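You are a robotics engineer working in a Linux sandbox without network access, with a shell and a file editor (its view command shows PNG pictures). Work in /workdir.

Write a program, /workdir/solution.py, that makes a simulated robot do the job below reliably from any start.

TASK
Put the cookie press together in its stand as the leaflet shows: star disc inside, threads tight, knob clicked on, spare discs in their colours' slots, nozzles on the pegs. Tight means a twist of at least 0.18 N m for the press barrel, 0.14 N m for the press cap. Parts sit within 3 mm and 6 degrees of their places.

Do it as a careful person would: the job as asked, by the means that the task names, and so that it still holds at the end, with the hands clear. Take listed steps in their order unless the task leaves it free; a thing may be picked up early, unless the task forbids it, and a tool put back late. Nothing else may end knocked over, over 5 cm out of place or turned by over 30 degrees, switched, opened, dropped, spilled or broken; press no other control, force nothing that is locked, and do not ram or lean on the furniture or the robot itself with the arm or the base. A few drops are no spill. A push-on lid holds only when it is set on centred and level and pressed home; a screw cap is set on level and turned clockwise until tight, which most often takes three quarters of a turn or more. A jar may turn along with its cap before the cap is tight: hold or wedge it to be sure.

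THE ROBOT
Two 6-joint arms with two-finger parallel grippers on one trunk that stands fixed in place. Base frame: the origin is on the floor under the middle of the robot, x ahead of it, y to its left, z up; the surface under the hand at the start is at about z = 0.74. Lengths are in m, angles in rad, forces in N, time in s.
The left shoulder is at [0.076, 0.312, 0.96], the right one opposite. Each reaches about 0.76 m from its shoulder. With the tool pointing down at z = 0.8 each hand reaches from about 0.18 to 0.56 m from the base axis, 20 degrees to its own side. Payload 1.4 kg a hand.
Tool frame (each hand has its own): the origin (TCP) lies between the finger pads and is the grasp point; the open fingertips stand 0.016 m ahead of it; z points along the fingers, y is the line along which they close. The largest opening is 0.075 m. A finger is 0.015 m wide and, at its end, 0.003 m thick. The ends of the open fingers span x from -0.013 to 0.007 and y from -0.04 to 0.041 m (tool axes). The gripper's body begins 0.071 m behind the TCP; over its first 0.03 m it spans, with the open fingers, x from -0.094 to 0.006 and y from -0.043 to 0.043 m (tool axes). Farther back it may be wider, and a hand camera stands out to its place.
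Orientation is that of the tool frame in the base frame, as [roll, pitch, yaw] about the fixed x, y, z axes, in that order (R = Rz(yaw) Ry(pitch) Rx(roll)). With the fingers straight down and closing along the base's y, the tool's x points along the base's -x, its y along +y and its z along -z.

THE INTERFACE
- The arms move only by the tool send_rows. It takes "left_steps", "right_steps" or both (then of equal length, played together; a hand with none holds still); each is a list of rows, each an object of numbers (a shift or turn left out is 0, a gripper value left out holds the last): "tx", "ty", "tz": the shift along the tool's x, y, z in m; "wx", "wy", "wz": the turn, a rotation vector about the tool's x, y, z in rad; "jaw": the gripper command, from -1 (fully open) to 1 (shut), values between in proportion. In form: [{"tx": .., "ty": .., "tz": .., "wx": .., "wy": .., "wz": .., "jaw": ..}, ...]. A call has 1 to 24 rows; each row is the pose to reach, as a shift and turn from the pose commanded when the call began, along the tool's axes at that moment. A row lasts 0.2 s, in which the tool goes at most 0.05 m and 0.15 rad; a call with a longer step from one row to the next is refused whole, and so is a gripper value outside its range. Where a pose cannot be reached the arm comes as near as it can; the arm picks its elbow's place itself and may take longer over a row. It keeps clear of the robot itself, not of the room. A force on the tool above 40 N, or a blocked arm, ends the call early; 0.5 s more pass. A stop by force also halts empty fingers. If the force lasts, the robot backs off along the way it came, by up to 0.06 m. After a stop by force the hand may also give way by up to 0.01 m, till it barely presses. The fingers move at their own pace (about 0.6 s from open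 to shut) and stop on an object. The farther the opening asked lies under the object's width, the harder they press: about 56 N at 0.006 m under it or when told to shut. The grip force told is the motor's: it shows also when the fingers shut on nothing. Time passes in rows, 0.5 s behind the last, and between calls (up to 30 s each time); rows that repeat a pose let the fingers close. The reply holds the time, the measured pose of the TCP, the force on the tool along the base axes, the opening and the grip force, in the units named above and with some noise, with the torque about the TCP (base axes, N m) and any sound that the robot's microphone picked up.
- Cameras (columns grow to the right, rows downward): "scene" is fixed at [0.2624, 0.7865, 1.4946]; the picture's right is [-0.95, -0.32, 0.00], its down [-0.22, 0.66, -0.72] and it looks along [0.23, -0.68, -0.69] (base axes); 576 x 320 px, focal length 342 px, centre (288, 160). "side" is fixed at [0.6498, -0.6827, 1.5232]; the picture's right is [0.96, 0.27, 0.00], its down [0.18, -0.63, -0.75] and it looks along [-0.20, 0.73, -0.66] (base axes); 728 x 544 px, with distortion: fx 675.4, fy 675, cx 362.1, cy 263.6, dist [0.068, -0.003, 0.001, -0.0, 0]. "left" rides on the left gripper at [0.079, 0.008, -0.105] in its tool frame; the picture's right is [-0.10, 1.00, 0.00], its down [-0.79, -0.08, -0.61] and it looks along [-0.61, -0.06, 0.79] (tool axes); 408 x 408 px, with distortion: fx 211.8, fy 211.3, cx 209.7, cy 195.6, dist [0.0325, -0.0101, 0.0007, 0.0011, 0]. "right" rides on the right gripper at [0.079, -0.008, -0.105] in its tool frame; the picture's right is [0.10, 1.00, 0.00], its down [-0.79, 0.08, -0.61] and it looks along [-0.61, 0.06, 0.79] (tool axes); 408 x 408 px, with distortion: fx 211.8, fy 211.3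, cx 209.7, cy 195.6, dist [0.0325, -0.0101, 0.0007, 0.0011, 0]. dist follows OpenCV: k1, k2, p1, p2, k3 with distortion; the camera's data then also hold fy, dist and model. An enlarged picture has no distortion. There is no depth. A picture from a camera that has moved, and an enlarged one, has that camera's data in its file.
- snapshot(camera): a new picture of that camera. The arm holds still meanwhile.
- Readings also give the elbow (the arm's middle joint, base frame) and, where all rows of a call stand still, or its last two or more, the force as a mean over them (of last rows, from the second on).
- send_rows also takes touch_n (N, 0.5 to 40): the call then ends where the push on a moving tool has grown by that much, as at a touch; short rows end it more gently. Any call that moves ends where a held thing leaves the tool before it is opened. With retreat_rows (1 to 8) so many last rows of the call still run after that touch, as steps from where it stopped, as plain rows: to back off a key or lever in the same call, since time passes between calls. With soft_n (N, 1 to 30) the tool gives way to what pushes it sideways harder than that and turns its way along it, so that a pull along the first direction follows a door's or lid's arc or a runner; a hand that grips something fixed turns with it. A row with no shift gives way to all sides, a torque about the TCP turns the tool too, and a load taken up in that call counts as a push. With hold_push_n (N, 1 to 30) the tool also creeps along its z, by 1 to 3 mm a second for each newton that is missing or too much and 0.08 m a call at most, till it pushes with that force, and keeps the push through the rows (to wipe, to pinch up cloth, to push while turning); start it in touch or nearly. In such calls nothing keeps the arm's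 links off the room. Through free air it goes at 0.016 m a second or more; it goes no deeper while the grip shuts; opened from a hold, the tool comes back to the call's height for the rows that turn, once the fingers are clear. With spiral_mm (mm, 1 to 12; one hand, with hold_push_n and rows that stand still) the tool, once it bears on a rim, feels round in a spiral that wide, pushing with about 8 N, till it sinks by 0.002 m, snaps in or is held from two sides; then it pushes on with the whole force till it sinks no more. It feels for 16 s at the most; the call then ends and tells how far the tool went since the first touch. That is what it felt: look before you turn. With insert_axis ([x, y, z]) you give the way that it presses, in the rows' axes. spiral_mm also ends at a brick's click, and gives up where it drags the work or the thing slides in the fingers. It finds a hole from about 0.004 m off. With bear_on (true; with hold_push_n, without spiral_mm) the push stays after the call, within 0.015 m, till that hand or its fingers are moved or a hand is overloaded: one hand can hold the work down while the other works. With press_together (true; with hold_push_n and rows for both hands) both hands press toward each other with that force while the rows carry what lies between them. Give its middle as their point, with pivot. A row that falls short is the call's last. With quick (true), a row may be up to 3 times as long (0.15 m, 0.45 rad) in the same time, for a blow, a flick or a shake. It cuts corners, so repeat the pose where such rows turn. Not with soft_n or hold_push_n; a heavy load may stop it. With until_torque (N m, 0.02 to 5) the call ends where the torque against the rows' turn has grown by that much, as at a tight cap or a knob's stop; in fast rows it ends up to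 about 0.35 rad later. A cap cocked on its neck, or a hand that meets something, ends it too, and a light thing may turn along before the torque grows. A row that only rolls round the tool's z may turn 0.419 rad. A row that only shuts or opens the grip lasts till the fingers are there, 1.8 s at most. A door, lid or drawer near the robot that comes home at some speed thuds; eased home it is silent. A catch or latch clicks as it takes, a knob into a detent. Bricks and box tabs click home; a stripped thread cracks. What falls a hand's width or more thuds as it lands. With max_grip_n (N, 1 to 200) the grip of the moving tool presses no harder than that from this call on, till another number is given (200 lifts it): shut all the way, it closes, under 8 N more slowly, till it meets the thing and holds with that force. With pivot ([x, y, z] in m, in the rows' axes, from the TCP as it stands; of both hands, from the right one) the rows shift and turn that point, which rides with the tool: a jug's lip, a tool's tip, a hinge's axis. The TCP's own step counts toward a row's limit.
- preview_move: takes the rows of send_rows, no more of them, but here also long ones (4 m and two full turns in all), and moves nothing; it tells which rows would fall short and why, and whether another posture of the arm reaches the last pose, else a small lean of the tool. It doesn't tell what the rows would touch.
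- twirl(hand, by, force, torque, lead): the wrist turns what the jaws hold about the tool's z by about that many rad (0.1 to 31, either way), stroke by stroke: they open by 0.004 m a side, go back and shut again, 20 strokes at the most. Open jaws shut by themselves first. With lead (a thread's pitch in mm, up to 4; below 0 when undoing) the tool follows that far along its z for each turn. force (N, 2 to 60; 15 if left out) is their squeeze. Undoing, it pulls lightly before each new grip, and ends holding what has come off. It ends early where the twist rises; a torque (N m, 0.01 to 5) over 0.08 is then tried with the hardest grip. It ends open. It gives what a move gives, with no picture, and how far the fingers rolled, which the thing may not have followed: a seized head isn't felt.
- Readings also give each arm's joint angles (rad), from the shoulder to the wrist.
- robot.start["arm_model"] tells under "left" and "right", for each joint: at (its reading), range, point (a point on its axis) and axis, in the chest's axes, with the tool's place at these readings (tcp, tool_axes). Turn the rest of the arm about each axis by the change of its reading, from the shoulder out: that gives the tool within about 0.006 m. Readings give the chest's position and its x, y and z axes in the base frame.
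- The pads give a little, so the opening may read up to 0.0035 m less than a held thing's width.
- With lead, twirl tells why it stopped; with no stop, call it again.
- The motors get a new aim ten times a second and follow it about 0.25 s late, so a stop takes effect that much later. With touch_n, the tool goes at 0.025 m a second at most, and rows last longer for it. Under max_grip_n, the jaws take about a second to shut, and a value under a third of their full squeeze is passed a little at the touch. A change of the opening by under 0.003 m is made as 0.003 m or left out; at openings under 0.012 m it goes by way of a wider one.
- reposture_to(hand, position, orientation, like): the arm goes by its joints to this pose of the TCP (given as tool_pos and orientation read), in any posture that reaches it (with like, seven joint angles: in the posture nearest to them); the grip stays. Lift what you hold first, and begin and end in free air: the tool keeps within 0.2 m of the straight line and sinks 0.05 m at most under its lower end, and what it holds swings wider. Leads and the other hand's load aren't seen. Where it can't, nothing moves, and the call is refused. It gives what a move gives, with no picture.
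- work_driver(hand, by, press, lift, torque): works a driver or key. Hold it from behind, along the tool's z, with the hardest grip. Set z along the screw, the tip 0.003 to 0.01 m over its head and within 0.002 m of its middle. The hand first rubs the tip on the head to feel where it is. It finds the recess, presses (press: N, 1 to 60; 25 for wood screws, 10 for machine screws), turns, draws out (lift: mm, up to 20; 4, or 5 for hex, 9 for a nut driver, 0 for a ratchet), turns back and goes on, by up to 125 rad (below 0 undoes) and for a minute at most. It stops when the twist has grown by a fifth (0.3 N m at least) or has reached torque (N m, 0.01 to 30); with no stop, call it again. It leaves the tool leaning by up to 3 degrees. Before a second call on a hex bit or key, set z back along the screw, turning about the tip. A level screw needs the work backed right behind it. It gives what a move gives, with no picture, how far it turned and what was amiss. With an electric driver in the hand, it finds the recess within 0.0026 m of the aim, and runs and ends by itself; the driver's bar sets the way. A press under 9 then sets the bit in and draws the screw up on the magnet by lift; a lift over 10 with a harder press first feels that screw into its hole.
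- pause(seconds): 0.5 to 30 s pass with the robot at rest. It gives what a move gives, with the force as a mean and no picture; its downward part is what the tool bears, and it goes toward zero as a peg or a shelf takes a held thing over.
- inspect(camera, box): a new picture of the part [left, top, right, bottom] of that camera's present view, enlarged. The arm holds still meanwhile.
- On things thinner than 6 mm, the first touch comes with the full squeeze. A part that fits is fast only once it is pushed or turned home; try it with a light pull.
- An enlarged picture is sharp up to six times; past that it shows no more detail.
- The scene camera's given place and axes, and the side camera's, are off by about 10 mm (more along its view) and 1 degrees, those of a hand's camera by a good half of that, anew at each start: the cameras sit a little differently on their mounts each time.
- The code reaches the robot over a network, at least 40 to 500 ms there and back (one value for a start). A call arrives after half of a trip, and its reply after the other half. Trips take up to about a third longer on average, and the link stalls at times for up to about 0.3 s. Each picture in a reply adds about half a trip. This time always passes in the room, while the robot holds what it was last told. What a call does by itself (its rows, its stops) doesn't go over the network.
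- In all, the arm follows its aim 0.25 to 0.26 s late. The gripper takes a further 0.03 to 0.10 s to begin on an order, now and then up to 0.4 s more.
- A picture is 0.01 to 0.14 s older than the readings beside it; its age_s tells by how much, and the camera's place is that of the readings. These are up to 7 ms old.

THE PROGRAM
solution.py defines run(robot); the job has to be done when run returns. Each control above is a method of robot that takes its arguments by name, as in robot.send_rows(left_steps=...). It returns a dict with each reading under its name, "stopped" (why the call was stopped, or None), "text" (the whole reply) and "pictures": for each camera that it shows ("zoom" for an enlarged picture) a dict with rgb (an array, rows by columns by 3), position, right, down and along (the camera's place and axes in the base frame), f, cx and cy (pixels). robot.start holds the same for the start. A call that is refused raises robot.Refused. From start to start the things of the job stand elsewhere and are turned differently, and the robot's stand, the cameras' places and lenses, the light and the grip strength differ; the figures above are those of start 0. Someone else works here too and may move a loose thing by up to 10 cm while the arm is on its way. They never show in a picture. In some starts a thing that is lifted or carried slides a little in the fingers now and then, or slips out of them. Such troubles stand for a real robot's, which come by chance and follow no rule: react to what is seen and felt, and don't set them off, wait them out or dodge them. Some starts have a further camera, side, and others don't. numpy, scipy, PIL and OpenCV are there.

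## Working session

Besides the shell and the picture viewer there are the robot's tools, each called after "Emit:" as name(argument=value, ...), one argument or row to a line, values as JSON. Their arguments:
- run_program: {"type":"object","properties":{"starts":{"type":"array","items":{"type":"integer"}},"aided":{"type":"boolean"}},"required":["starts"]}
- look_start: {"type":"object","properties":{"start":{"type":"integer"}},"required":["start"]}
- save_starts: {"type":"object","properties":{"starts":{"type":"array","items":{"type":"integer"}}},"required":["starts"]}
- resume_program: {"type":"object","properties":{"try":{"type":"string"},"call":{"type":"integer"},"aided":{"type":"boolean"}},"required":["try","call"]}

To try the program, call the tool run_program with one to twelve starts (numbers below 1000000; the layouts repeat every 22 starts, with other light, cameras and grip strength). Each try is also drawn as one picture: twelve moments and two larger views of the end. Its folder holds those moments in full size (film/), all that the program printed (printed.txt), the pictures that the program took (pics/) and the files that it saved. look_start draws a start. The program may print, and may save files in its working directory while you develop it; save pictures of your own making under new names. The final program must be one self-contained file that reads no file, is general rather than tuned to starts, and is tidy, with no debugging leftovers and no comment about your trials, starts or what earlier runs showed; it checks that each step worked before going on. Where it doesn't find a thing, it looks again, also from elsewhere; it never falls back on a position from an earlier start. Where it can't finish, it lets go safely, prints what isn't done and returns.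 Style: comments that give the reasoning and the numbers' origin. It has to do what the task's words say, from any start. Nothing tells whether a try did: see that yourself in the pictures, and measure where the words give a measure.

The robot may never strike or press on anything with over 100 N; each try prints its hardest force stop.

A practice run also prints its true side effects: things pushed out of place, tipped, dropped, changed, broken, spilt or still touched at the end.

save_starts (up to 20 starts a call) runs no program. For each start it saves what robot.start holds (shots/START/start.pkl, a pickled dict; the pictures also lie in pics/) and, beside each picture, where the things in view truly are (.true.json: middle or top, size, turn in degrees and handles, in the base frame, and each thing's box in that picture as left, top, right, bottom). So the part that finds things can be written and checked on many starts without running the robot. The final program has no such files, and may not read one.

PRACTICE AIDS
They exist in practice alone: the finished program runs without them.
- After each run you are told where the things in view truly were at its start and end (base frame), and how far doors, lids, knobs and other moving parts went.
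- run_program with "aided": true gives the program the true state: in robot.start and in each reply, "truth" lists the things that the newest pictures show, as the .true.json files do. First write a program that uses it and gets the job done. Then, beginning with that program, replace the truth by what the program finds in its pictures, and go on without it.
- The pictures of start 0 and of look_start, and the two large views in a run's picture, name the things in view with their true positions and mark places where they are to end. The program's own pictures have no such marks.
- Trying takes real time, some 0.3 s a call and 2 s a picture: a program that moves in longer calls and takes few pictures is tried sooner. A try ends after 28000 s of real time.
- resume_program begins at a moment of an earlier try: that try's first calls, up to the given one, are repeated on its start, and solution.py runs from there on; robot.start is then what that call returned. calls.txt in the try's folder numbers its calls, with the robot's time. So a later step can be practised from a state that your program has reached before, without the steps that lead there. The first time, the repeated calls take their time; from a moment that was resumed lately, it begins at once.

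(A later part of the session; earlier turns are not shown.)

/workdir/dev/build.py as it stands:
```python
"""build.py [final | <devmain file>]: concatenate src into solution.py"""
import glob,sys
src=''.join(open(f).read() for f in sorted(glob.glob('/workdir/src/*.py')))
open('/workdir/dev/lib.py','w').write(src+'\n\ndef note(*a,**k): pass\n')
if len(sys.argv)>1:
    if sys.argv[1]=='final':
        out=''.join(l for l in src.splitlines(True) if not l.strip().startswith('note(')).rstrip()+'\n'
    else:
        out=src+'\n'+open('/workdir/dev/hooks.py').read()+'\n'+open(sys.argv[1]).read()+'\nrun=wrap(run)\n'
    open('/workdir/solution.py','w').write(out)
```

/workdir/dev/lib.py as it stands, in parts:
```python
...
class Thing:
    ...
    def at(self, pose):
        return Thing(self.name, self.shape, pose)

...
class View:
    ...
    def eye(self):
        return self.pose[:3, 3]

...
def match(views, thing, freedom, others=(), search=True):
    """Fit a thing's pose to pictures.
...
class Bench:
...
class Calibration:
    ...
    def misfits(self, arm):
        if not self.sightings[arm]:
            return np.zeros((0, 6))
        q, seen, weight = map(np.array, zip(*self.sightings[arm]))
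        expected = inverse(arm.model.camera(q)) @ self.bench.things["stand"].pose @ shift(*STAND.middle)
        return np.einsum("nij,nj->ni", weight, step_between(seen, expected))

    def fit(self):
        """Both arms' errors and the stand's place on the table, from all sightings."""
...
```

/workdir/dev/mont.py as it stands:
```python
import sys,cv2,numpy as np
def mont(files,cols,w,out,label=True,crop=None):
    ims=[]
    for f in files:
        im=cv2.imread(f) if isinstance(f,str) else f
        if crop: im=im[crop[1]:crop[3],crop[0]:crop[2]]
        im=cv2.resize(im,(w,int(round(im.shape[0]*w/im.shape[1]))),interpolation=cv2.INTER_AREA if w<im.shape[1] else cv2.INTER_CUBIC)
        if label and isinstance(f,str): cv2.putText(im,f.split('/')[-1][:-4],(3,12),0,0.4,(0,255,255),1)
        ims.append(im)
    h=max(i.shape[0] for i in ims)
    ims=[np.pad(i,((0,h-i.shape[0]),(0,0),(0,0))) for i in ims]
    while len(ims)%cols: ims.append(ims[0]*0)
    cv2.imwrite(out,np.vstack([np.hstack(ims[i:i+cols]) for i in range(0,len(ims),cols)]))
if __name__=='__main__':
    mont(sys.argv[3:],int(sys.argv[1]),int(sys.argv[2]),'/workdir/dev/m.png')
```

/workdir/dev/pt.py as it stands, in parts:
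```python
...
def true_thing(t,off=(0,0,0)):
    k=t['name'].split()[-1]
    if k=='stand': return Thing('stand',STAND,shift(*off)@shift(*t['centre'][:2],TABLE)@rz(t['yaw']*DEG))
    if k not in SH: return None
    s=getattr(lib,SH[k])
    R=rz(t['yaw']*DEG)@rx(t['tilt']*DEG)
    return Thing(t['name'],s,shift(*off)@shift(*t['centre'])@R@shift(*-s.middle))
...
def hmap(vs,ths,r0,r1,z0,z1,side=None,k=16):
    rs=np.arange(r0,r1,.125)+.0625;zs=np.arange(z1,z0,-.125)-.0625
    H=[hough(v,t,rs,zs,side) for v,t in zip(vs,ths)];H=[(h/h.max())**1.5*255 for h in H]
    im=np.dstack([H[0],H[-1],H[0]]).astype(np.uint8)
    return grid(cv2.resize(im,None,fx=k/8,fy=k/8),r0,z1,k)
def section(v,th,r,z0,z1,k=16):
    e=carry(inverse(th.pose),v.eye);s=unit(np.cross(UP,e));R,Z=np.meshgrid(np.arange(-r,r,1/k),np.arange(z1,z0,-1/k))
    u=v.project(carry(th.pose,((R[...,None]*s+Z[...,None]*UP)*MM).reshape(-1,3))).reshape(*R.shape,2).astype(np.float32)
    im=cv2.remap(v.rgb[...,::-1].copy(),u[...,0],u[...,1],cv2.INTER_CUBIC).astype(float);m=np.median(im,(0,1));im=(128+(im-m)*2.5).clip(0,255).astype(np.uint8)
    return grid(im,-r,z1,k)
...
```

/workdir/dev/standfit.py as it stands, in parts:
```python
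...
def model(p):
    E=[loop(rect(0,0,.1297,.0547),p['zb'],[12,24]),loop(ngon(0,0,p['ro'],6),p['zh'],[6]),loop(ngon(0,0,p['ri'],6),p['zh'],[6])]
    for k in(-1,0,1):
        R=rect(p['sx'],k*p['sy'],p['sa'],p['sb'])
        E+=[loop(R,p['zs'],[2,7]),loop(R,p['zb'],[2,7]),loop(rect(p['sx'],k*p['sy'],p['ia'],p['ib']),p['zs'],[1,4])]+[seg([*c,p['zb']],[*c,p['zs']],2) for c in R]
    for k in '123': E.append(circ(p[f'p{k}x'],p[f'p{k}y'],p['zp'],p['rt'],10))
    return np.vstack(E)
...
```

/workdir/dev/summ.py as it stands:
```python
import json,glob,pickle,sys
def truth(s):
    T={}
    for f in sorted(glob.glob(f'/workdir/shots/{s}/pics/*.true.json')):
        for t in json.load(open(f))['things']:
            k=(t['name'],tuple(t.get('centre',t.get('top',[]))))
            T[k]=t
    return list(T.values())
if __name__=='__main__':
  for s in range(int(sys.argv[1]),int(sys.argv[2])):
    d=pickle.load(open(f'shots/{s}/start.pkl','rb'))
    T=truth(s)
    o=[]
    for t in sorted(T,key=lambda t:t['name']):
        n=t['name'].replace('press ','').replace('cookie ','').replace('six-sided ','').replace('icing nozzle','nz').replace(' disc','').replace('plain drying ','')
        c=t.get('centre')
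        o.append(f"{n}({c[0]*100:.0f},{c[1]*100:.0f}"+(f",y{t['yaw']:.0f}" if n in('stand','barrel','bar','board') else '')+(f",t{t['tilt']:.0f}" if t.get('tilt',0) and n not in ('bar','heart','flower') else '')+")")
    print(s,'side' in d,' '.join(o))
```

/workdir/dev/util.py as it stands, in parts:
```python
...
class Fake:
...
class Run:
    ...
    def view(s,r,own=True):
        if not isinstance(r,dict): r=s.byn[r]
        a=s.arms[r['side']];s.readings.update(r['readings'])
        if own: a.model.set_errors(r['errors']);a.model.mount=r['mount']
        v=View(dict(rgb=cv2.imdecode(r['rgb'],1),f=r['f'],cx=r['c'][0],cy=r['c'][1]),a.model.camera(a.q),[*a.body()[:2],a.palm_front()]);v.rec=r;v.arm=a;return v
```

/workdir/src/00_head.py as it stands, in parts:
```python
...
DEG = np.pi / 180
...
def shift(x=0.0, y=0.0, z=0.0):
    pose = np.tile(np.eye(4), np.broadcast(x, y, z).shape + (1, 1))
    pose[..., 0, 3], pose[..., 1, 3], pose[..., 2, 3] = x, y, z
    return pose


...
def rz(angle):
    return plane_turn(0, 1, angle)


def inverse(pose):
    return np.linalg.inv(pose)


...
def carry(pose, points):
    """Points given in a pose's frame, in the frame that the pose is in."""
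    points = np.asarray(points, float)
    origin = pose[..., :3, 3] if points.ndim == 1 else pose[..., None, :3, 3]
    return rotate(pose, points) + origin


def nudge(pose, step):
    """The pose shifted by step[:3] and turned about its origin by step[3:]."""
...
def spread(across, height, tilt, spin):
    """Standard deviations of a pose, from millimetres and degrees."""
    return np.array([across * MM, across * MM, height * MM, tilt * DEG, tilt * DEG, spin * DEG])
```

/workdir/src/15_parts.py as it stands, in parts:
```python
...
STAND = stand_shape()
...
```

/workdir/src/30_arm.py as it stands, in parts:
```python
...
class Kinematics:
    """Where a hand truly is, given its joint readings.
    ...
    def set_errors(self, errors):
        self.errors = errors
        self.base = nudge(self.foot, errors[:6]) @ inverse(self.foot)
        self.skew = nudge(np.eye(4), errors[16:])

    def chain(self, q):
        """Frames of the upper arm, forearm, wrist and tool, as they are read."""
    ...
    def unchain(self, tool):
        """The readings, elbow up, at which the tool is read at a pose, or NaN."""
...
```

```bash
cd /workdir; grep -h -E "real|misfits|Trace|<<|mount|stand" runs/016_*/log.txt | cut -c1-250; grep -h -E "test|settle" runs/016_start[35]/log.txt | sed 's/^[^]]*]//' | tr -d '\n' | sed 's/test/\n/g; s/settle//g; s/  */ /g'; grep -h sight runs/016_start13/log.txt | cut -c1-100 | head -14
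```

```text
[1 0s] mount left 0.8244 [ 3.023  2.196 -8.093  0.028 -0.023  0.014]
[43 53s] misfits [0.727 1.368 1.351 0.999 0.725 1.494 2.659 0.966 1.915 1.854 1.822] [ 0.002  0.     6.811  0.435  0.359 -0.    -0.    -0.083 -0.044 -1.624 -0.519 -1.854  0.305 -0.186  0.881  0.18   0.156  0.31   0.079  0.491 -0.009 -0.353]
[43 53s] stand [0.567 0.118 0.74 ] -120.2411 {'name': 'cookie press stand', 'centre': [0.56, 0.117, 0.756], 'size': [0.26, 0.11, 0.032], 'yaw': -120.0, 'tilt': 0, 'foot_top_z': [0.74, 0.772], 'box': [233, 225, 374, 318]}
[74 105s] mount right 0.8053 [ 2.071 -1.957  2.171  0.072  0.063 -0.084]
[115 152s] misfits [2.235 1.617 0.943 1.84  5.13  2.644 1.834 1.845 2.975 1.541 1.906] [ 3.372  2.246  1.238 -0.265 -0.408 -0.013 -0.119 -0.042  0.72   0.579  0.922 -3.158  0.337  0.241  0.481  0.013  0.421 -0.265 -0.083  0.101 -0.043  0.287]
[115 152s] stand [0.563 0.113 0.74 ] -120.5016 {'name': 'cookie press stand', 'centre': [0.56, 0.117, 0.756], 'size': [0.26, 0.11, 0.032], 'yaw': -120.0, 'tilt': 0, 'foot_top_z': [0.74, 0.772], 'box': [233, 225, 374, 318]}
[132 186s] real 154 in calls 145
[1 0s] mount left 0.7558 [ 6.317  4.456 -5.02   0.514 -0.09  -0.377]
[46 70s] misfits [1.014 1.478 2.618 1.69  1.943 2.389 1.989 1.709 1.72  1.241 2.051] [ 0.002  0.     1.002  0.038 -0.704 -0.    -0.     0.37   0.123  0.674  1.361 -0.826  0.183  0.035  0.803  0.358  0.418 -0.558  0.06  -0.42  -0.19   0.678]
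[46 70s] stand [0.501 0.123 0.74 ] -26.8565 {'name': 'cookie press stand', 'centre': [0.501, 0.12, 0.756], 'size': [0.26, 0.11, 0.032], 'yaw': -27.0, 'tilt': 0, 'foot_top_z': [0.74, 0.772], 'box': [304, 243, 412, 297]}
[77 128s] mount right 0.6985 [  5.683   1.614 -10.318  -0.474  -0.021   0.246]
[120 187s] misfits [1.823 1.538 1.781 1.052 2.969 1.574 2.249 1.954 2.187 1.734 1.761] [-3.354  0.488  3.972 -0.486 -0.549  0.054  0.485  0.134  0.207 -1.793  1.411  3.259  0.281  0.181  0.301  0.243 -0.225  0.165 -0.059  0.521  0.042 -0.165]
[120 187s] stand [0.504 0.121 0.74 ] -27.0065 {'name': 'cookie press stand', 'centre': [0.501, 0.12, 0.756], 'size': [0.26, 0.11, 0.032], 'yaw': -27.0, 'tilt': 0, 'foot_top_z': [0.74, 0.772], 'box': [304, 243, 412, 297]}
[142 228s] real 177 in calls 168
[1 0s] mount left 0.7808 [  8.39   -3.956 -12.985  -0.024  -0.065   0.127]
[44 65s] misfits [1.571 0.925 1.828 2.964 2.403 1.983 2.135 2.093 2.488 2.938 2.516] [ 0.003 -0.001  5.001  0.763 -0.616  0.    -0.     0.165  0.263 -4.745 -0.658  4.249  0.417  0.277  0.241  0.339  0.57   0.626 -0.077  0.288 -0.276 -0.794]
[44 65s] stand [ 0.498 -0.019  0.74 ] -163.7119 {'name': 'cookie press stand', 'centre': [0.48, -0.015, 0.756], 'size': [0.26, 0.11, 0.032], 'yaw': -163.0, 'tilt': 0, 'foot_top_z': [0.74, 0.772], 'box': [297, 311, 339, 356]}
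[74 125s] mount right 0.7056 [ 1.891 -0.541 -7.553  0.105  0.022 -0.102]
[116 186s] misfits [2.187 1.856 0.741 1.904 1.922 1.506 1.046 2.01  1.73  1.523 2.13 ] [10.106 -1.043 -1.466 -0.416 -0.65  -0.046 -0.415  0.108  0.609  2.484  1.364  1.871  0.219  0.08   0.275 -0.099  0.295 -0.159  0.057 -0.083  0.228  0.209]
[116 186s] stand [ 0.484 -0.023  0.74 ] -164.4311 {'name': 'cookie press stand', 'centre': [0.48, -0.015, 0.756], 'size': [0.26, 0.11, 0.032], 'yaw': -163.0, 'tilt': 0, 'foot_top_z': [0.74, 0.772], 'box': [297, 311, 339, 356]}
[139 233s] real 176 in calls 167
[1 0s] mount left 0.8243 [ 3.072 -3.763 -2.573  0.276 -0.045 -0.134]
[42 49s] misfits [1.488 1.397 2.781 4.025 2.753 1.958 2.207 1.295 1.516 1.588 2.026] [ 0.003  0.    -0.071  0.212 -0.344  0.    -0.001  0.175 -0.014  2.144  1.929 -1.788  0.109  0.015  0.602  0.005 -0.587 -0.244 -0.019  0.07  -0.321  0.311]
[42 49s] stand [0.516 0.098 0.74 ] 142.8516 {'name': 'cookie press stand', 'centre': [0.519, 0.092, 0.756], 'size': [0.26, 0.11, 0.032], 'yaw': 142.0, 'tilt': 0, 'foot_top_z': [0.74, 0.772], 'box': [412, 243, 566, 362]}
[72 103s] mount right 0.8126 [-0.109  2.951 -7.248 -0.012 -0.051 -0.02 ]
[115 157s] misfits [1.454 1.808 0.955 1.736 2.123 1.065 3.158 2.705 1.609 3.418 2.136] [ 2.085 -0.876  4.983 -0.519 -0.579  0.008  0.072  0.061  0.832  0.768 -0.571  5.747  0.307  0.288  0.392  0.322  0.307  0.13   0.059  0.132 -0.265 -0.099]
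[115 157s] stand [0.513 0.097 0.74 ] 142.527 {'name': 'cookie press stand', 'centre': [0.519, 0.092, 0.756], 'size': [0.26, 0.11, 0.032], 'yaw': 142.0, 'tilt': 0, 'foot_top_z': [0.74, 0.772], 'box': [412, 243, 566, 362]}
[136 196s] real 154 in calls 146
 
 [-11.95 6.841 -3.095] [-0.797 -2.005 -4.018] [ 1.475 -0.454 1.407] [ 0.513 -1.091 2.147] 
 [ -5.108 -5.072 -16.932] [-0.062 0.617 -4.028] [-0.121 -1.211 0.496] [0.056 0.265 0.048] 
 [-4.158 -1.635 0.282] [-0.523 0.11 0.125] 
 [-3.1 -3.29 0.901] [ 0.78 -0.644 0.432] [ 0.315 0.319 -1.719] [-0.204 -0.743 -1.572] 
 [12.483 11.956 13.211] [0.282 0.892 2.086] [ 0.73 -0.432 1.638] [-0.978 0.053 0.363] 
 [10.722 -3.523 2.405] [1.549 0.509 1.114] [-0.83 -0.02 0.721] [-0.66 -1.313 -1.265] 
 [-1.09 -0.288 1.301] [ 0.04 0.146 -0.929] 
 [-0.183 0.832 2.868] [0.994 0.945 0.263] [-1.609 0.064 -2.183] [-0.366 -0.745 0.804] 
 [-4.759 -8.957 0.855] [-2.223 2.229 -0.588] [-0.292 -0.013 3.259] [ 1.438 -0.027 1.843] 
 [ -1.412 -1.934 -13.342] [-0.321 0.247 -1.122] 
 [ 0.487 -2.95 -0.84 ] [ 1.813 -0.039 0.45 ] [ 0.28 -0.53 0.321] 
 [1.721 2.401 2.043] [0.609 1.354 1.542] [ 0.442 -0.708 1.389] [-0.294 1.364 -2.998] 
 [ -9.9 -15.613 5.913] [0.5 1.077 4.543] [ 1.007 -0.666 -0.47 ] [-0.602 -0.905 -4.172] 
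 [-13.204 -17.157 23.16 ] [-0.464 -0.569 -1.333] [-0.686 -0.222 -1.246] [ 1.023 -0.771 0.092] 
 [0.924 1.362 1.575] [-0.268 -1.961 -2.153] [0.621 1.074 1.73 ] [ 1.353 -0.943 1.849] 
 [ 0.705 -1.711 -0.097] [ 0.17 0.15 -0.225][21 6s] sight left 0.6615 335 [ -3.694  20.109 -10.188   1.098   0.87    1.415]
[23 10s] sight left 0.6297 311 [ 2.425 -7.357  1.692 -0.461 -0.406 -0.005]
[25 15s] sight left 0.7548 317 [ 0.925  2.794  0.154 -0.132 -0.155 -0.01 ]
[27 19s] sight left 0.7308 323 [ 0.138  0.422  1.693 -0.506  0.012  0.119]
[29 23s] sight left 0.7148 327 [-0.636 -0.011 -0.394  0.095  0.109  0.107]
[31 26s] sight left 0.7834 333 [ 0.112  0.205 -1.455  0.054 -0.014  0.055]
[33 29s] sight left 0.854 236 [-0.637  0.215 -1.645  0.011  0.339 -0.276]
[35 34s] sight left 0.7291 329 [ 1.119 -0.358  1.891 -0.016 -0.23   0.188]
[37 38s] sight left 0.7949 314 [-0.385  0.625  1.475 -0.21  -0.173  0.065]
[40 45s] sight left 0.8105 336 [-0.815  0.897  1.288  0.067  0.241  0.15 ]
[43 53s] sight left 0.79 286 [ 1.001 -1.068 -0.004 -0.026 -0.591  0.041]
[94 112s] sight right 0.7885 339 [ 3.327  2.688 10.51   2.51   0.181 -2.542]
[96 116s] sight right 0.7772 338 [-1.446  5.619  0.933  0.463 -0.044 -0.046]
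[98 120s] sight right 0.8371 326 [ 0.331 -2.32   0.778 -0.14  -0.032 -0.574]
```

```bash
cd /workdir/dev && sed -i "s|def rundir(n): return .*|def rundir(n): return glob.glob(f'/workdir/runs/{int(n[0]):03d}_start{n[1]}' if isinstance(n,tuple) else f'/workdir/runs/{int(n):03d}_*')[0]|" util.py && cat >> pt.py <<'E'
def recal(r):
    b=Bench(Fake(r.start));b.things['stand']=Thing('stand',STAND,r.extra['stand'].copy());c=Calibration(b)
    for a in b.arms:
        rec=[v for v in r.views if v['side']==a.side][-1];a.model.mount=rec['mount'];c.sightings[a]=r.extra['sight'][a.side]
    return b,c
E
cat > t11.py <<'E'
from pt import *
np.set_printoptions(precision=1)
U=np.r_[spread(1,1,1,1),np.full(10,DEG),spread(1,1,1,1)]
D0=Kinematics.DOUBT.copy()
for k in [10,(16,3),(16,5),(16,7),(16,13)]:
    r=Run(k)
    for free in (0,1):
        Kinematics.DOUBT=D0.copy()
        if free: Kinematics.DOUBT[16:19]=.01
        b,c=recal(r);c.fit()
        for a in b.arms:
            if free: print(k,a.side[0],round((c.misfits(a)**2).sum()),a.model.errors/U,'given->',((a.model.skew@a.model.mount)-a.given_mount)[:3,3]*1000)
            else: print(round((c.misfits(a)**2).sum()),end=' ')
        if not free: print()
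E
python3 t11.py
```

```text
55 55 
10 l 50 [-0.4 -0.8 -0.9 -0.1 -0.9  0.  -0.3  0.5  0.9  3.3 -0.9  3.6  0.5 -0.6  0.4  0.4  0.7 -0.1 -2.  -0.   0.3 -0. ] given-> [-4.1 -7.   4. ]
10 r 55 [ 0.4  0.8 -0.  -1.  -0.3 -0.  -0.3 -0.2  0.4  4.2 -0.7 -6.8  0.2  0.1  0.4  0.2  0.4  0.3  0.5 -0.1 -0.  -0.1] given-> [ 3.2 -0.7  1.8]
38 41 
(16, 3) l 34 [ 3.  -0.6  2.3  0.  -0.6 -0.   0.1  0.4  0.2  0.5  1.4 -1.5  0.1 -0.   0.8  0.3  0.8 -1.7  0.8 -0.5 -0.2  0. ] given-> [-5.3 -7.4  6. ]
(16, 3) r 40 [-3.   0.6  2.8 -0.5 -0.5  0.1  0.5  0.1  0.2 -1.7  1.4  3.   0.3  0.3  0.2  0.2 -0.5  0.5 -0.9  0.5  0.1  0. ] given-> [-6.3  0.3  9.2]
55 33 
(16, 5) l 48 [-9.8  1.3  4.5  0.8 -0.6 -0.1  0.7  0.1  0.2 -4.7 -0.7  5.   0.4  0.4  0.2  0.3  1.1  1.9 -0.8  0.4 -0.3 -0.1] given-> [-6.9  6.3 12.7]
(16, 5) r 33 [ 9.8 -1.3 -0.7 -0.4 -0.6 -0.  -0.4  0.2  0.6  2.4  1.4  2.1  0.2  0.1  0.3 -0.1  0.5 -0.4  0.6 -0.1  0.2  0. ] given-> [-1.8 -0.1  7.9]
55 51 
(16, 7) l 52 [-2.   1.   0.1  0.1 -0.4 -0.   0.3  0.2  0.   2.1  1.9 -2.1  0.1  0.   0.7  0.1 -1.1 -0.7  0.5  0.  -0.3  0. ] given-> [-3.8  2.9  3.3]
(16, 7) r 50 [ 2.  -1.   5.9 -0.5 -0.6  0.   0.1  0.2  0.8  0.7 -0.6  5.6  0.3  0.3  0.5  0.3  0.6  0.3  0.6  0.1 -0.3  0.1] given-> [ 1.2 -2.2  8.2]
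26 67 
(16, 13) l 25 [-3.9 -2.1  7.6  0.5  0.3 -0.   0.3 -0.  -0.1 -1.7 -0.5 -1.4  0.2 -0.2  0.9  0.2  0.3  0.9  0.7  0.5 -0.   0. ] given-> [-2.8 -0.4  8.8]
(16, 13) r 66 [ 3.9  2.1  0.6 -0.3 -0.4 -0.  -0.1 -0.1  0.7  0.6  0.9 -2.8  0.4  0.2  0.4 -0.1  0.8 -0.7 -1.   0.1 -0.1 -0. ] given-> [-1.1  1.4 -3. ]
```

```bash
cd /workdir/dev && cat > t11.py <<'E'
from pt import *
np.set_printoptions(precision=2)
r=Run((16,5))
for side in ('left','right'):
  a=r.arms[side];P=None;q0=a.q;aim0=q0
  for n,name,k,o in r.log:
    if name=='reposture_to' and k['hand']==side:
        P=shift(*k['position']);P[:3,:3]=Rotation.from_euler('xyz',k['orientation']).as_matrix()
    if name=='send_rows' and side+'_steps' in k:
        row=k[side+'_steps'][-1];s=[row[x] for x in('tx','ty','tz','wx','wy','wz')];P0=P;P=P@nudge(np.eye(4),s);r.readings.update(o);q=a.q
        Pr=P.copy();Pr[:3,3]=Pr[:3,3].round(3);aim=a.model.unchain(Pr)
        if np.abs(s[3:]).max()<1e-6: print(n,len(k[side+'_steps']),'cmd',(P-P0)[:3,3]*1000,'got',(a.model.chain(q)[-1]-a.model.chain(q0)[-1])[:3,3]*1000,'daim',(aim-aim0)/DEG,'dq',(q-q0)/DEG,'lag',(aim-q)/DEG)
        q0=q;aim0=aim
E
python3 t11.py | sed 's/  */ /g'
```

```text
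45 4 cmd [-3.03 -9.62 4.22] got [-3.63 -9.39 1.68] daim [ 1.22 1.51 -3.84 2.11 0.05 1.23] dq [ 1.17 1.71 -3.46 2.11 0.01 0.58] lag [ 0.24 0.76 -0.9 0.53 0.14 0.2 ]
46 3 cmd [-0.49 4.2 -0.19] got [-1.98 2.17 -3.72] daim [-0.43 -1.51 2.92 -1.34 -0.02 -0.43] dq [-0.07 -0.42 1.55 -0.56 0.01 -0.05] lag [-0.11 -0.33 0.47 -0.25 0.12 -0.18]
47 3 cmd [-2.04 -1.59 5.82] got [-1.73 0.08 1.54] daim [ 0.34 0.19 -1.72 1.47 0.01 0.35] dq [ 0.11 0.2 -0.75 0.94 -0.02 0.05] lag [ 0.12 -0.34 -0.5 0.28 0.15 0.12]
48 2 cmd [2.49 1.5 0.22] got [1.6 0.4 3.61] daim [-0.32 0.78 -1.4 0.67 -0.01 -0.32] dq [-0.14 0.27 -1.28 0.77 0.03 0.01] lag [-0.05 0.18 -0.62 0.18 0.11 -0.21]
49 5 cmd [ -3.25 -3.51 -13.3 ] got [ -1.04 -2.35 -12.21] daim [ 0.59 -1.44 5.55 -4.21 0.02 0.6 ] dq [ 0.3 -0.81 4.27 -3.64 -0. 0.22] lag [ 0.23 -0.44 0.66 -0.39 0.14 0.16]
50 3 cmd [ 0.09 -3.12 -3.78] got [-1.24 -2.84 -1.25] daim [ 0.3 0.44 0.13 -0.63 0.01 0.3 ] dq [ 0.36 0.05 0.21 -0.39 -0.03 0.4 ] lag [ 0.17 -0.05 0.58 -0.63 0.17 0.07]
51 3 cmd [ 3.88 1.02 -2.12] got [1.51 0.45 0.08] daim [-0.39 0.92 -1.17 0.32 -0.02 -0.39] dq [-0.15 0.16 -0.28 0.01 0.01 -0.11] lag [-0.07 0.71 -0.3 -0.32 0.15 -0.22]
52 3 cmd [0.81 3.69 4.63] got [1.08 1.01 0.47] daim [-0.47 -0.29 -0.63 1. -0.02 -0.48] dq [-0.17 0.09 -0.26 0.16 0. -0.12] lag [-0.37 0.33 -0.67 0.52 0.13 -0.57]
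53 2 cmd [0.57 1.33 1.65] got [0.11 2.02 0.2 ] daim [-0.17 0.16 -0.51 0.38 -0.01 -0.17] dq [-0.21 0.12 -0.29 0.51 -0.01 -0.17] lag [-0.33 0.37 -0.89 0.39 0.13 -0.57]
54 2 cmd [-1.61 -2.56 1.13] got [ 0.79 -1.97 4.28] daim [ 0.44 0.12 -0.67 0.47 0.02 0.45] dq [ 0.13 0.13 -1.17 0.57 -0.01 -0. ] lag [-0.02 0.36 -0.39 0.3 0.15 -0.13]
55 3 cmd [ 1.63 2.06 -3.15] got [ 0.65 1.04 -0.91] daim [-0.34 -0.01 0.93 -0.86 -0.01 -0.35] dq [-0.14 -0.18 0.54 -0.42 0.01 0.01] lag [-0.22 0.53 0.01 -0.14 0.13 -0.48]
117 7 cmd [-11. -16.9 10.06] got [ -9.93 -17.24 0.74] daim [-0.61 -6.58 9.16 -2.6 -0.15 -0.6 ] dq [-0.75 -5.41 9.02 -2.28 0.02 -1.14] lag [-0.13 -0.79 0.14 -0.32 -0.32 -0.1 ]
118 3 cmd [-1.47 3.1 3.32] got [-0.55 1.68 5.14] daim [ 0.45 0.48 -1.52 1.06 0.11 0.44] dq [ 0.18 -0.11 -0.9 0.49 -0.03 0.11] lag [ 0.15 -0.21 -0.48 0.26 -0.18 0.23]
119 2 cmd [ 2.93 -1.06 -2.05] got [1.63 0.18 3.82] daim [-0.34 0.4 -0.2 -0.21 -0.08 -0.33] dq [-0.1 0.01 -0.77 0.2 0.01 -0.11] lag [-0.09 0.18 0.08 -0.15 -0.27 0.01]
120 2 cmd [-0.23 -0.67 -2.1 ] got [-0.92 -1.36 -7.82] daim [-0.1 -0.45 1.24 -0.8 -0.02 -0.09] dq [-0.04 -0.02 1.65 -0.8 0.02 0. ] lag [-0.14 -0.26 -0.33 -0.15 -0.31 -0.09]
121 10 cmd [-15.03 -19.38 24.69] got [-12.33 -17.03 24.44] daim [-0.63 -5.87 3.89 1.96 -0.15 -0.61] dq [-0.62 -5.46 3.5 1.53 -0.06 -0.58] lag [-0.15 -0.67 0.06 0.28 -0.4 -0.12]
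122 2 cmd [ 0.45 0.21 -1.62] got [ 0.24 -0.35 -0.09] daim [ 0. -0.2 0.79 -0.6 0. -0. ] dq [-0.06 0.01 0. -0. -0.02 -0. ] lag [-0.1 -0.87 0.85 -0.32 -0.38 -0.12]
123 2 cmd [-1.97 2.08 -0.71] got [-1.75 0.58 -1.38] daim [ 0.38 -0.07 0.12 -0.03 0.09 0.36] dq [ 0.19 -0.11 0.44 -0.07 0.01 0.12] lag [ 0.09 -0.83 0.53 -0.27 -0.3 0.12]
124 2 cmd [ 1.79 -1.81 -0.33] got [ 0.48 -1.3 -1.63] daim [-0.38 -0.02 0.27 -0.27 -0.09 -0.36] dq [-0.16 -0.02 0.36 -0.15 -0.02 -0.12] lag [-0.12 -0.84 0.44 -0.39 -0.37 -0.12]
125 3 cmd [ 0.73 4.43 -2.58] got [1.12 3.3 3.95] daim [ 0.32 0.92 -1.03 0.12 0.08 0.31] dq [ 0.23 0.05 -0.77 -0.16 0.03 0.12] lag [-0.03 0.04 0.18 -0.1 -0.33 0.07]
126 3 cmd [-0.95 -4.11 1.97] got [-0.82 -3. -4.08] daim [-0.32 -0.92 1.03 -0.12 -0.08 -0.31] dq [-0.22 -0.07 0.87 -0.01 -0.03 -0.12] lag [-0.13 -0.81 0.34 -0.21 -0.37 -0.12]
127 3 cmd [ 0.84 4.12 -2.06] got [-0.8 2.04 -0.07] daim [ 0.32 0.92 -1.03 0.12 0.08 0.31] dq [ 0.26 0.03 0. -0.13 0.03 0.11] lag [-0.07 0.08 -0.69 0.04 -0.32 0.08]
128 2 cmd [ 1.03 -2.6 2.53] got [ 1.73 -0.79 4.21] daim [-0.29 0.02 -0.5 0.47 -0.07 -0.28] dq [-0.25 -0.01 -0.86 0.36 -0.11 -0.1 ] lag [-0.11 0.11 -0.33 0.15 -0.28 -0.1 ]
129 3 cmd [-0.62 -3.32 2.6 ] got [ 0.59 -1.88 0.08] daim [-0.22 -0.61 0.28 0.32 -0.05 -0.21] dq [-0.23 -0.01 -0.03 0.2 -0.02 -0.24] lag [-0.1 -0.49 -0.02 0.27 -0.31 -0.08]
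```

```bash
cd /workdir
cd dev && cat >> pt.py <<'E'
def pans(r):
    out=[]
    for rec in r.views:
        if rec['tag']=='pan':
            last=[v for v in r.views if v['side']==rec['side']][-1];a=r.arms[rec['side']];a.model.mount=last['mount'];a.model.set_errors(r.extra['errors'][a.side] if 'errors' in r.extra else last['errors'])
            out.append(r.view(rec,False))
    return out
E
cat > t11.py <<'E'
from pt import *
ims=[]
for k in [(16,3),(16,5),(16,7),(16,13)]:
    r=Run(k)
    for rec in r.views:
        if isinstance(rec['tag'],tuple):
            t=[t for t in r.extra['T'] if t.get('centre')==rec['tag'][1]][0]
            if t['tilt']>5 and not('barrel' in t['name'] and t['tilt']==90) or 'knob' in t['name'] and k[1]==3: ims.append(cv2.imdecode(rec['rgb'],1)[::-1,::-1,::-1].copy());print(k[1],t['name'],t['tilt'],t['foot_top_z'],end='; ')
mont(ims,7,280,'m.png')
for s in range(22):
    T={t['name']:t for t in truth(s)}
    if 'slotted drying board' in T and s<8:
        b=T['slotted drying board'];P=inverse(shift(*b['centre'])@rz(b['yaw']*DEG));print([carry(P,T[n+' disc']['centre'])[:2]*1000//1 for n in('star','heart','bar','flower')])
print([(s,t['centre'],t['yaw'],t['size']) for s in range(22) for t in truth(s) if 'leaflet' in t['name']][:6])
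E
python3 t11.py
```

```text
3 icing nozzle 106 [0.729, 0.771]; 3 icing nozzle 106 [0.729, 0.771]; 3 press cap 17 [0.74, 0.773]; 3 press cap 17 [0.74, 0.773]; 3 press plunger 99 [0.716, 0.79]; 3 press plunger 99 [0.716, 0.79]; 3 press knob 0 [0.75, 0.776]; 3 press knob 0 [0.75, 0.776]; 5 icing nozzle 106 [0.732, 0.768]; 5 icing nozzle 106 [0.732, 0.768]; 5 press barrel 103 [0.74, 0.806]; 5 press barrel 103 [0.74, 0.806]; 7 icing nozzle 106 [0.727, 0.772]; 7 icing nozzle 106 [0.727, 0.772]; 7 press knob 180 [0.74, 0.766]; 7 press knob 180 [0.74, 0.766]; 13 icing nozzle 106 [0.729, 0.771]; 13 icing nozzle 106 [0.729, 0.771]; 13 press barrel 102 [0.74, 0.805]; 13 press barrel 102 [0.74, 0.805]; 13 press cap 19 [0.736, 0.778]; 13 press cap 19 [0.736, 0.778]; 13 press plunger 99 [0.721, 0.785]; 13 press plunger 99 [0.721, 0.785]; [array([ 57., -71.]), array([ 54., -20.]), array([55., 19.]), array([55., 59.])]
[array([ 58., -70.]), array([ 55., -20.]), array([54., 20.]), array([55., 60.])]
[array([ 58., -71.]), array([ 55., -20.]), array([55., 19.]), array([55., 59.])]
[array([ 59., -70.]), array([ 55., -21.]), array([55., 19.]), array([54., 59.])]
[array([ 57., -71.]), array([ 54., -20.]), array([55., 20.]), array([55., 60.])]
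[array([ 57., -70.]), array([ 54., -20.]), array([54., 20.]), array([54., 59.])]
[array([ 58., -71.]), array([ 54., -21.]), array([55., 19.]), array([55., 59.])]
[]
```

View /workdir/dev/m.png

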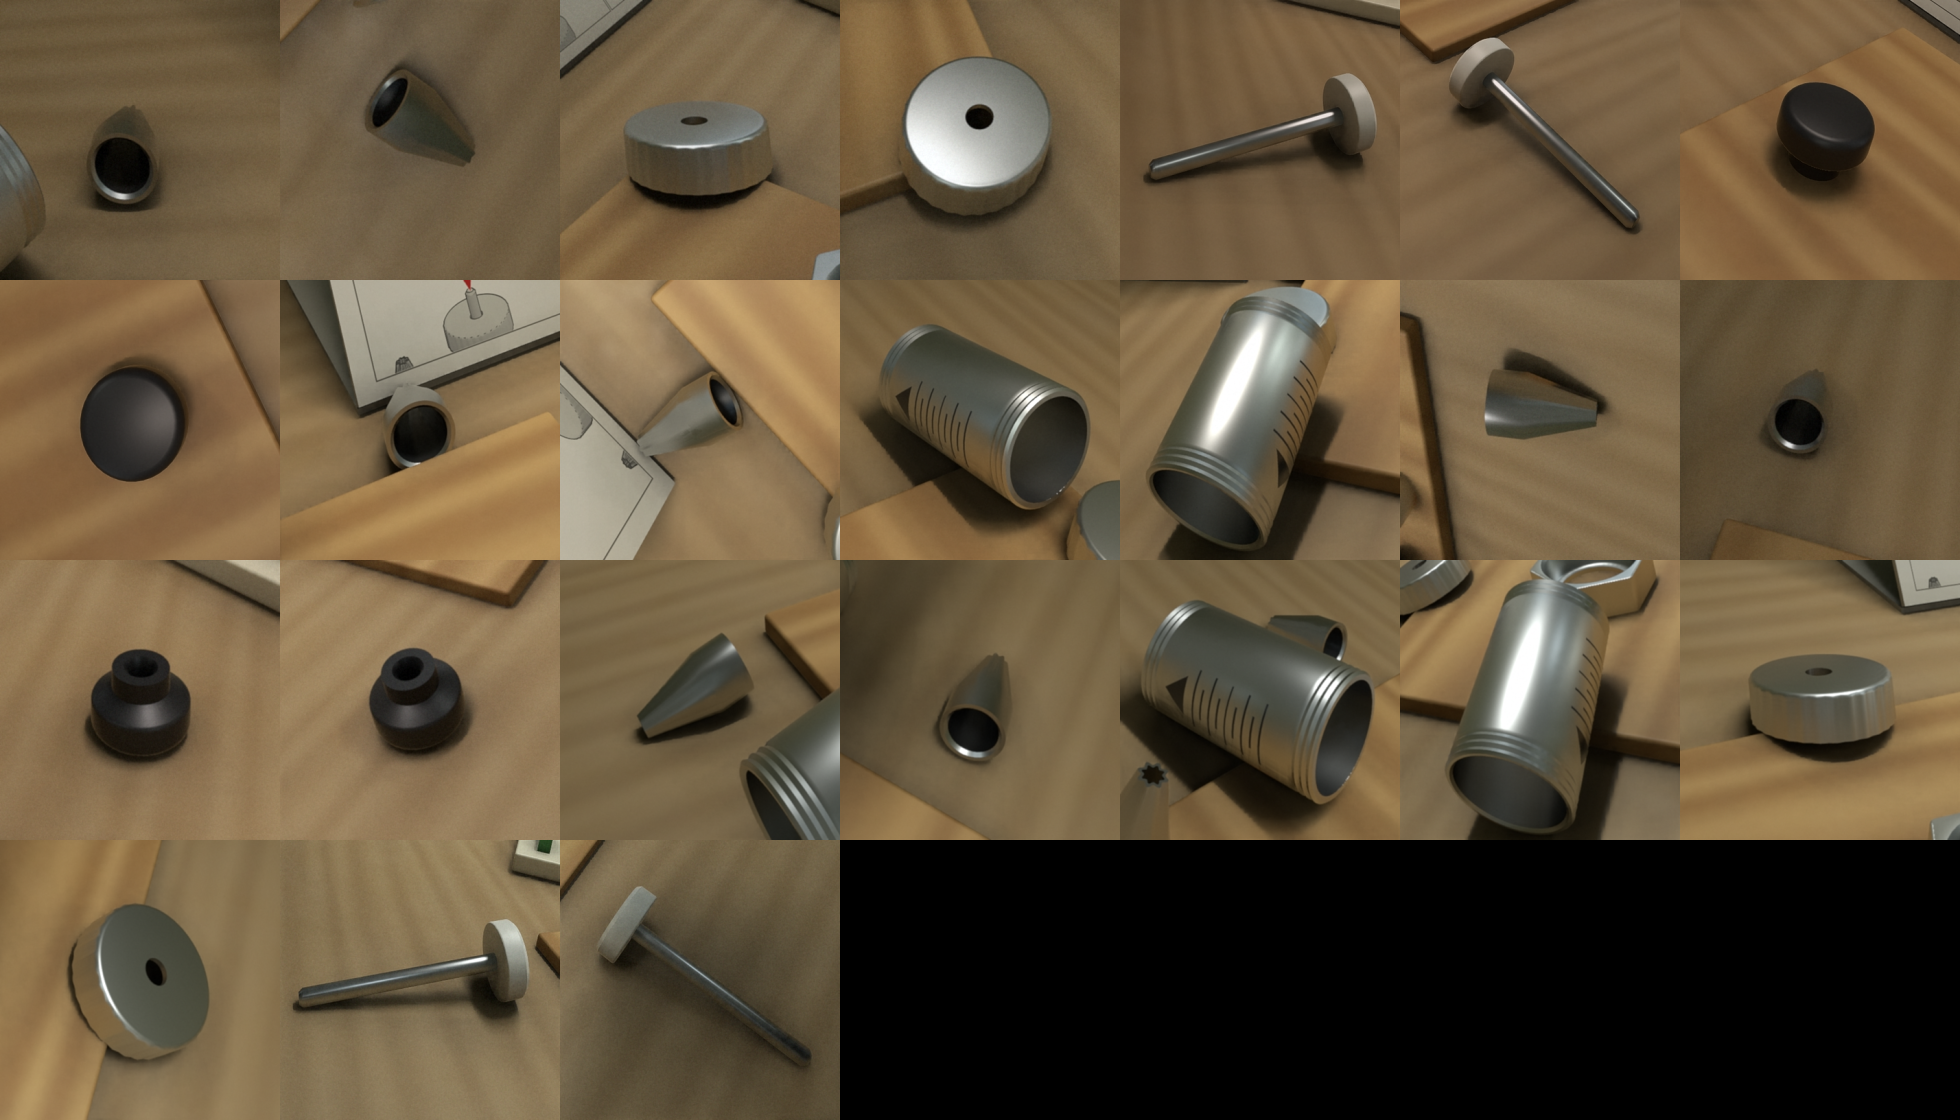

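```bash
cd /workdir/dev && cat >> pt.py <<'E'
def to_mine(r):
    st=true_thing([t for t in r.extra['T'] if 'stand' in t['name']][0]);return r.extra['stand']@inverse(st.pose)
def closeups(r,word):
    out=[]
    for t in r.extra['T']:
        vs=[r.view(rec) for rec in r.views if isinstance(rec['tag'],tuple) and rec['tag'][1]==t.get('centre') and word in t['name']]
        if not vs: continue
        ths=[true_thing({**t,'yaw':y}) for y in (range(0,360,20) if 5<t['tilt']<175 and 'disc' not in t['name'] else [t['yaw']])]
        m=max((match(vs,th.at(to_mine(r)@th.pose),spread(4,1.5,1.5,7)) for th in ths),key=lambda m:m.score)
        ms=[match([v],m.thing,spread(1.5,1,.5,1)) for v in vs];print(r.no,t['name'],t['tilt'],round(m.score,2),[round(float(m.score),2) for m in ms],(m.thing.middle-carry(to_mine(r),t['centre']))*1000,(ms[0].thing.middle-ms[1].thing.middle)*1000)
        out.append((vs,[m.thing for m in ms]))
    return out
E
cat > t11.py <<'E'
from pt import *
np.set_printoptions(precision=1)
r=Run((16,7));k=closeups(r,'knob')[0];r=Run((16,13));n=closeups(r,'nozzle')[0];p=closeups(r,'plunger')[0];c=closeups(r,'cap')[0];k2=closeups(r,'knob')[0]
ims=[hmap(*k,0,32,-8,32),section(k[0][0],k[1][0],20,-15,35,12.8),section(k2[0][0],k2[1][0],20,-12,38,12.8),hmap(*n,0,32,-8,32),section(n[0][0],n[1][0],20,-4,46,12.8),section(p[0][0],p[1][0],10,92,117,25.6),hmap(*p,0,32,-8,32),hmap(*c,0,32,-8,32)]
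mont(ims,4,512,'m.png')
E
python3 t11.py
```

```text
7 press knob 180 0.63 [0.66, 0.61] [-0.5  0.1  1.9] [-0.6 -0.  -0.1]
13 icing nozzle 106 0.78 [0.94, 0.89] [1.9 5.9 2.6] [-0.5 -1.5 -0.5]
13 press plunger 99 0.72 [0.71, 0.74] [-3.7 -2.4  0.9] [ 0.3  0.2 -0.2]
13 press cap 19 0.68 [0.81, 0.66] [2.6 4.7 3.3] [-0.1 -1.8  0.1]
13 press knob 0 0.69 [0.65, 0.78] [ 0.5 -1.7 -2.4] [-0.3  0.2  0.2]
```

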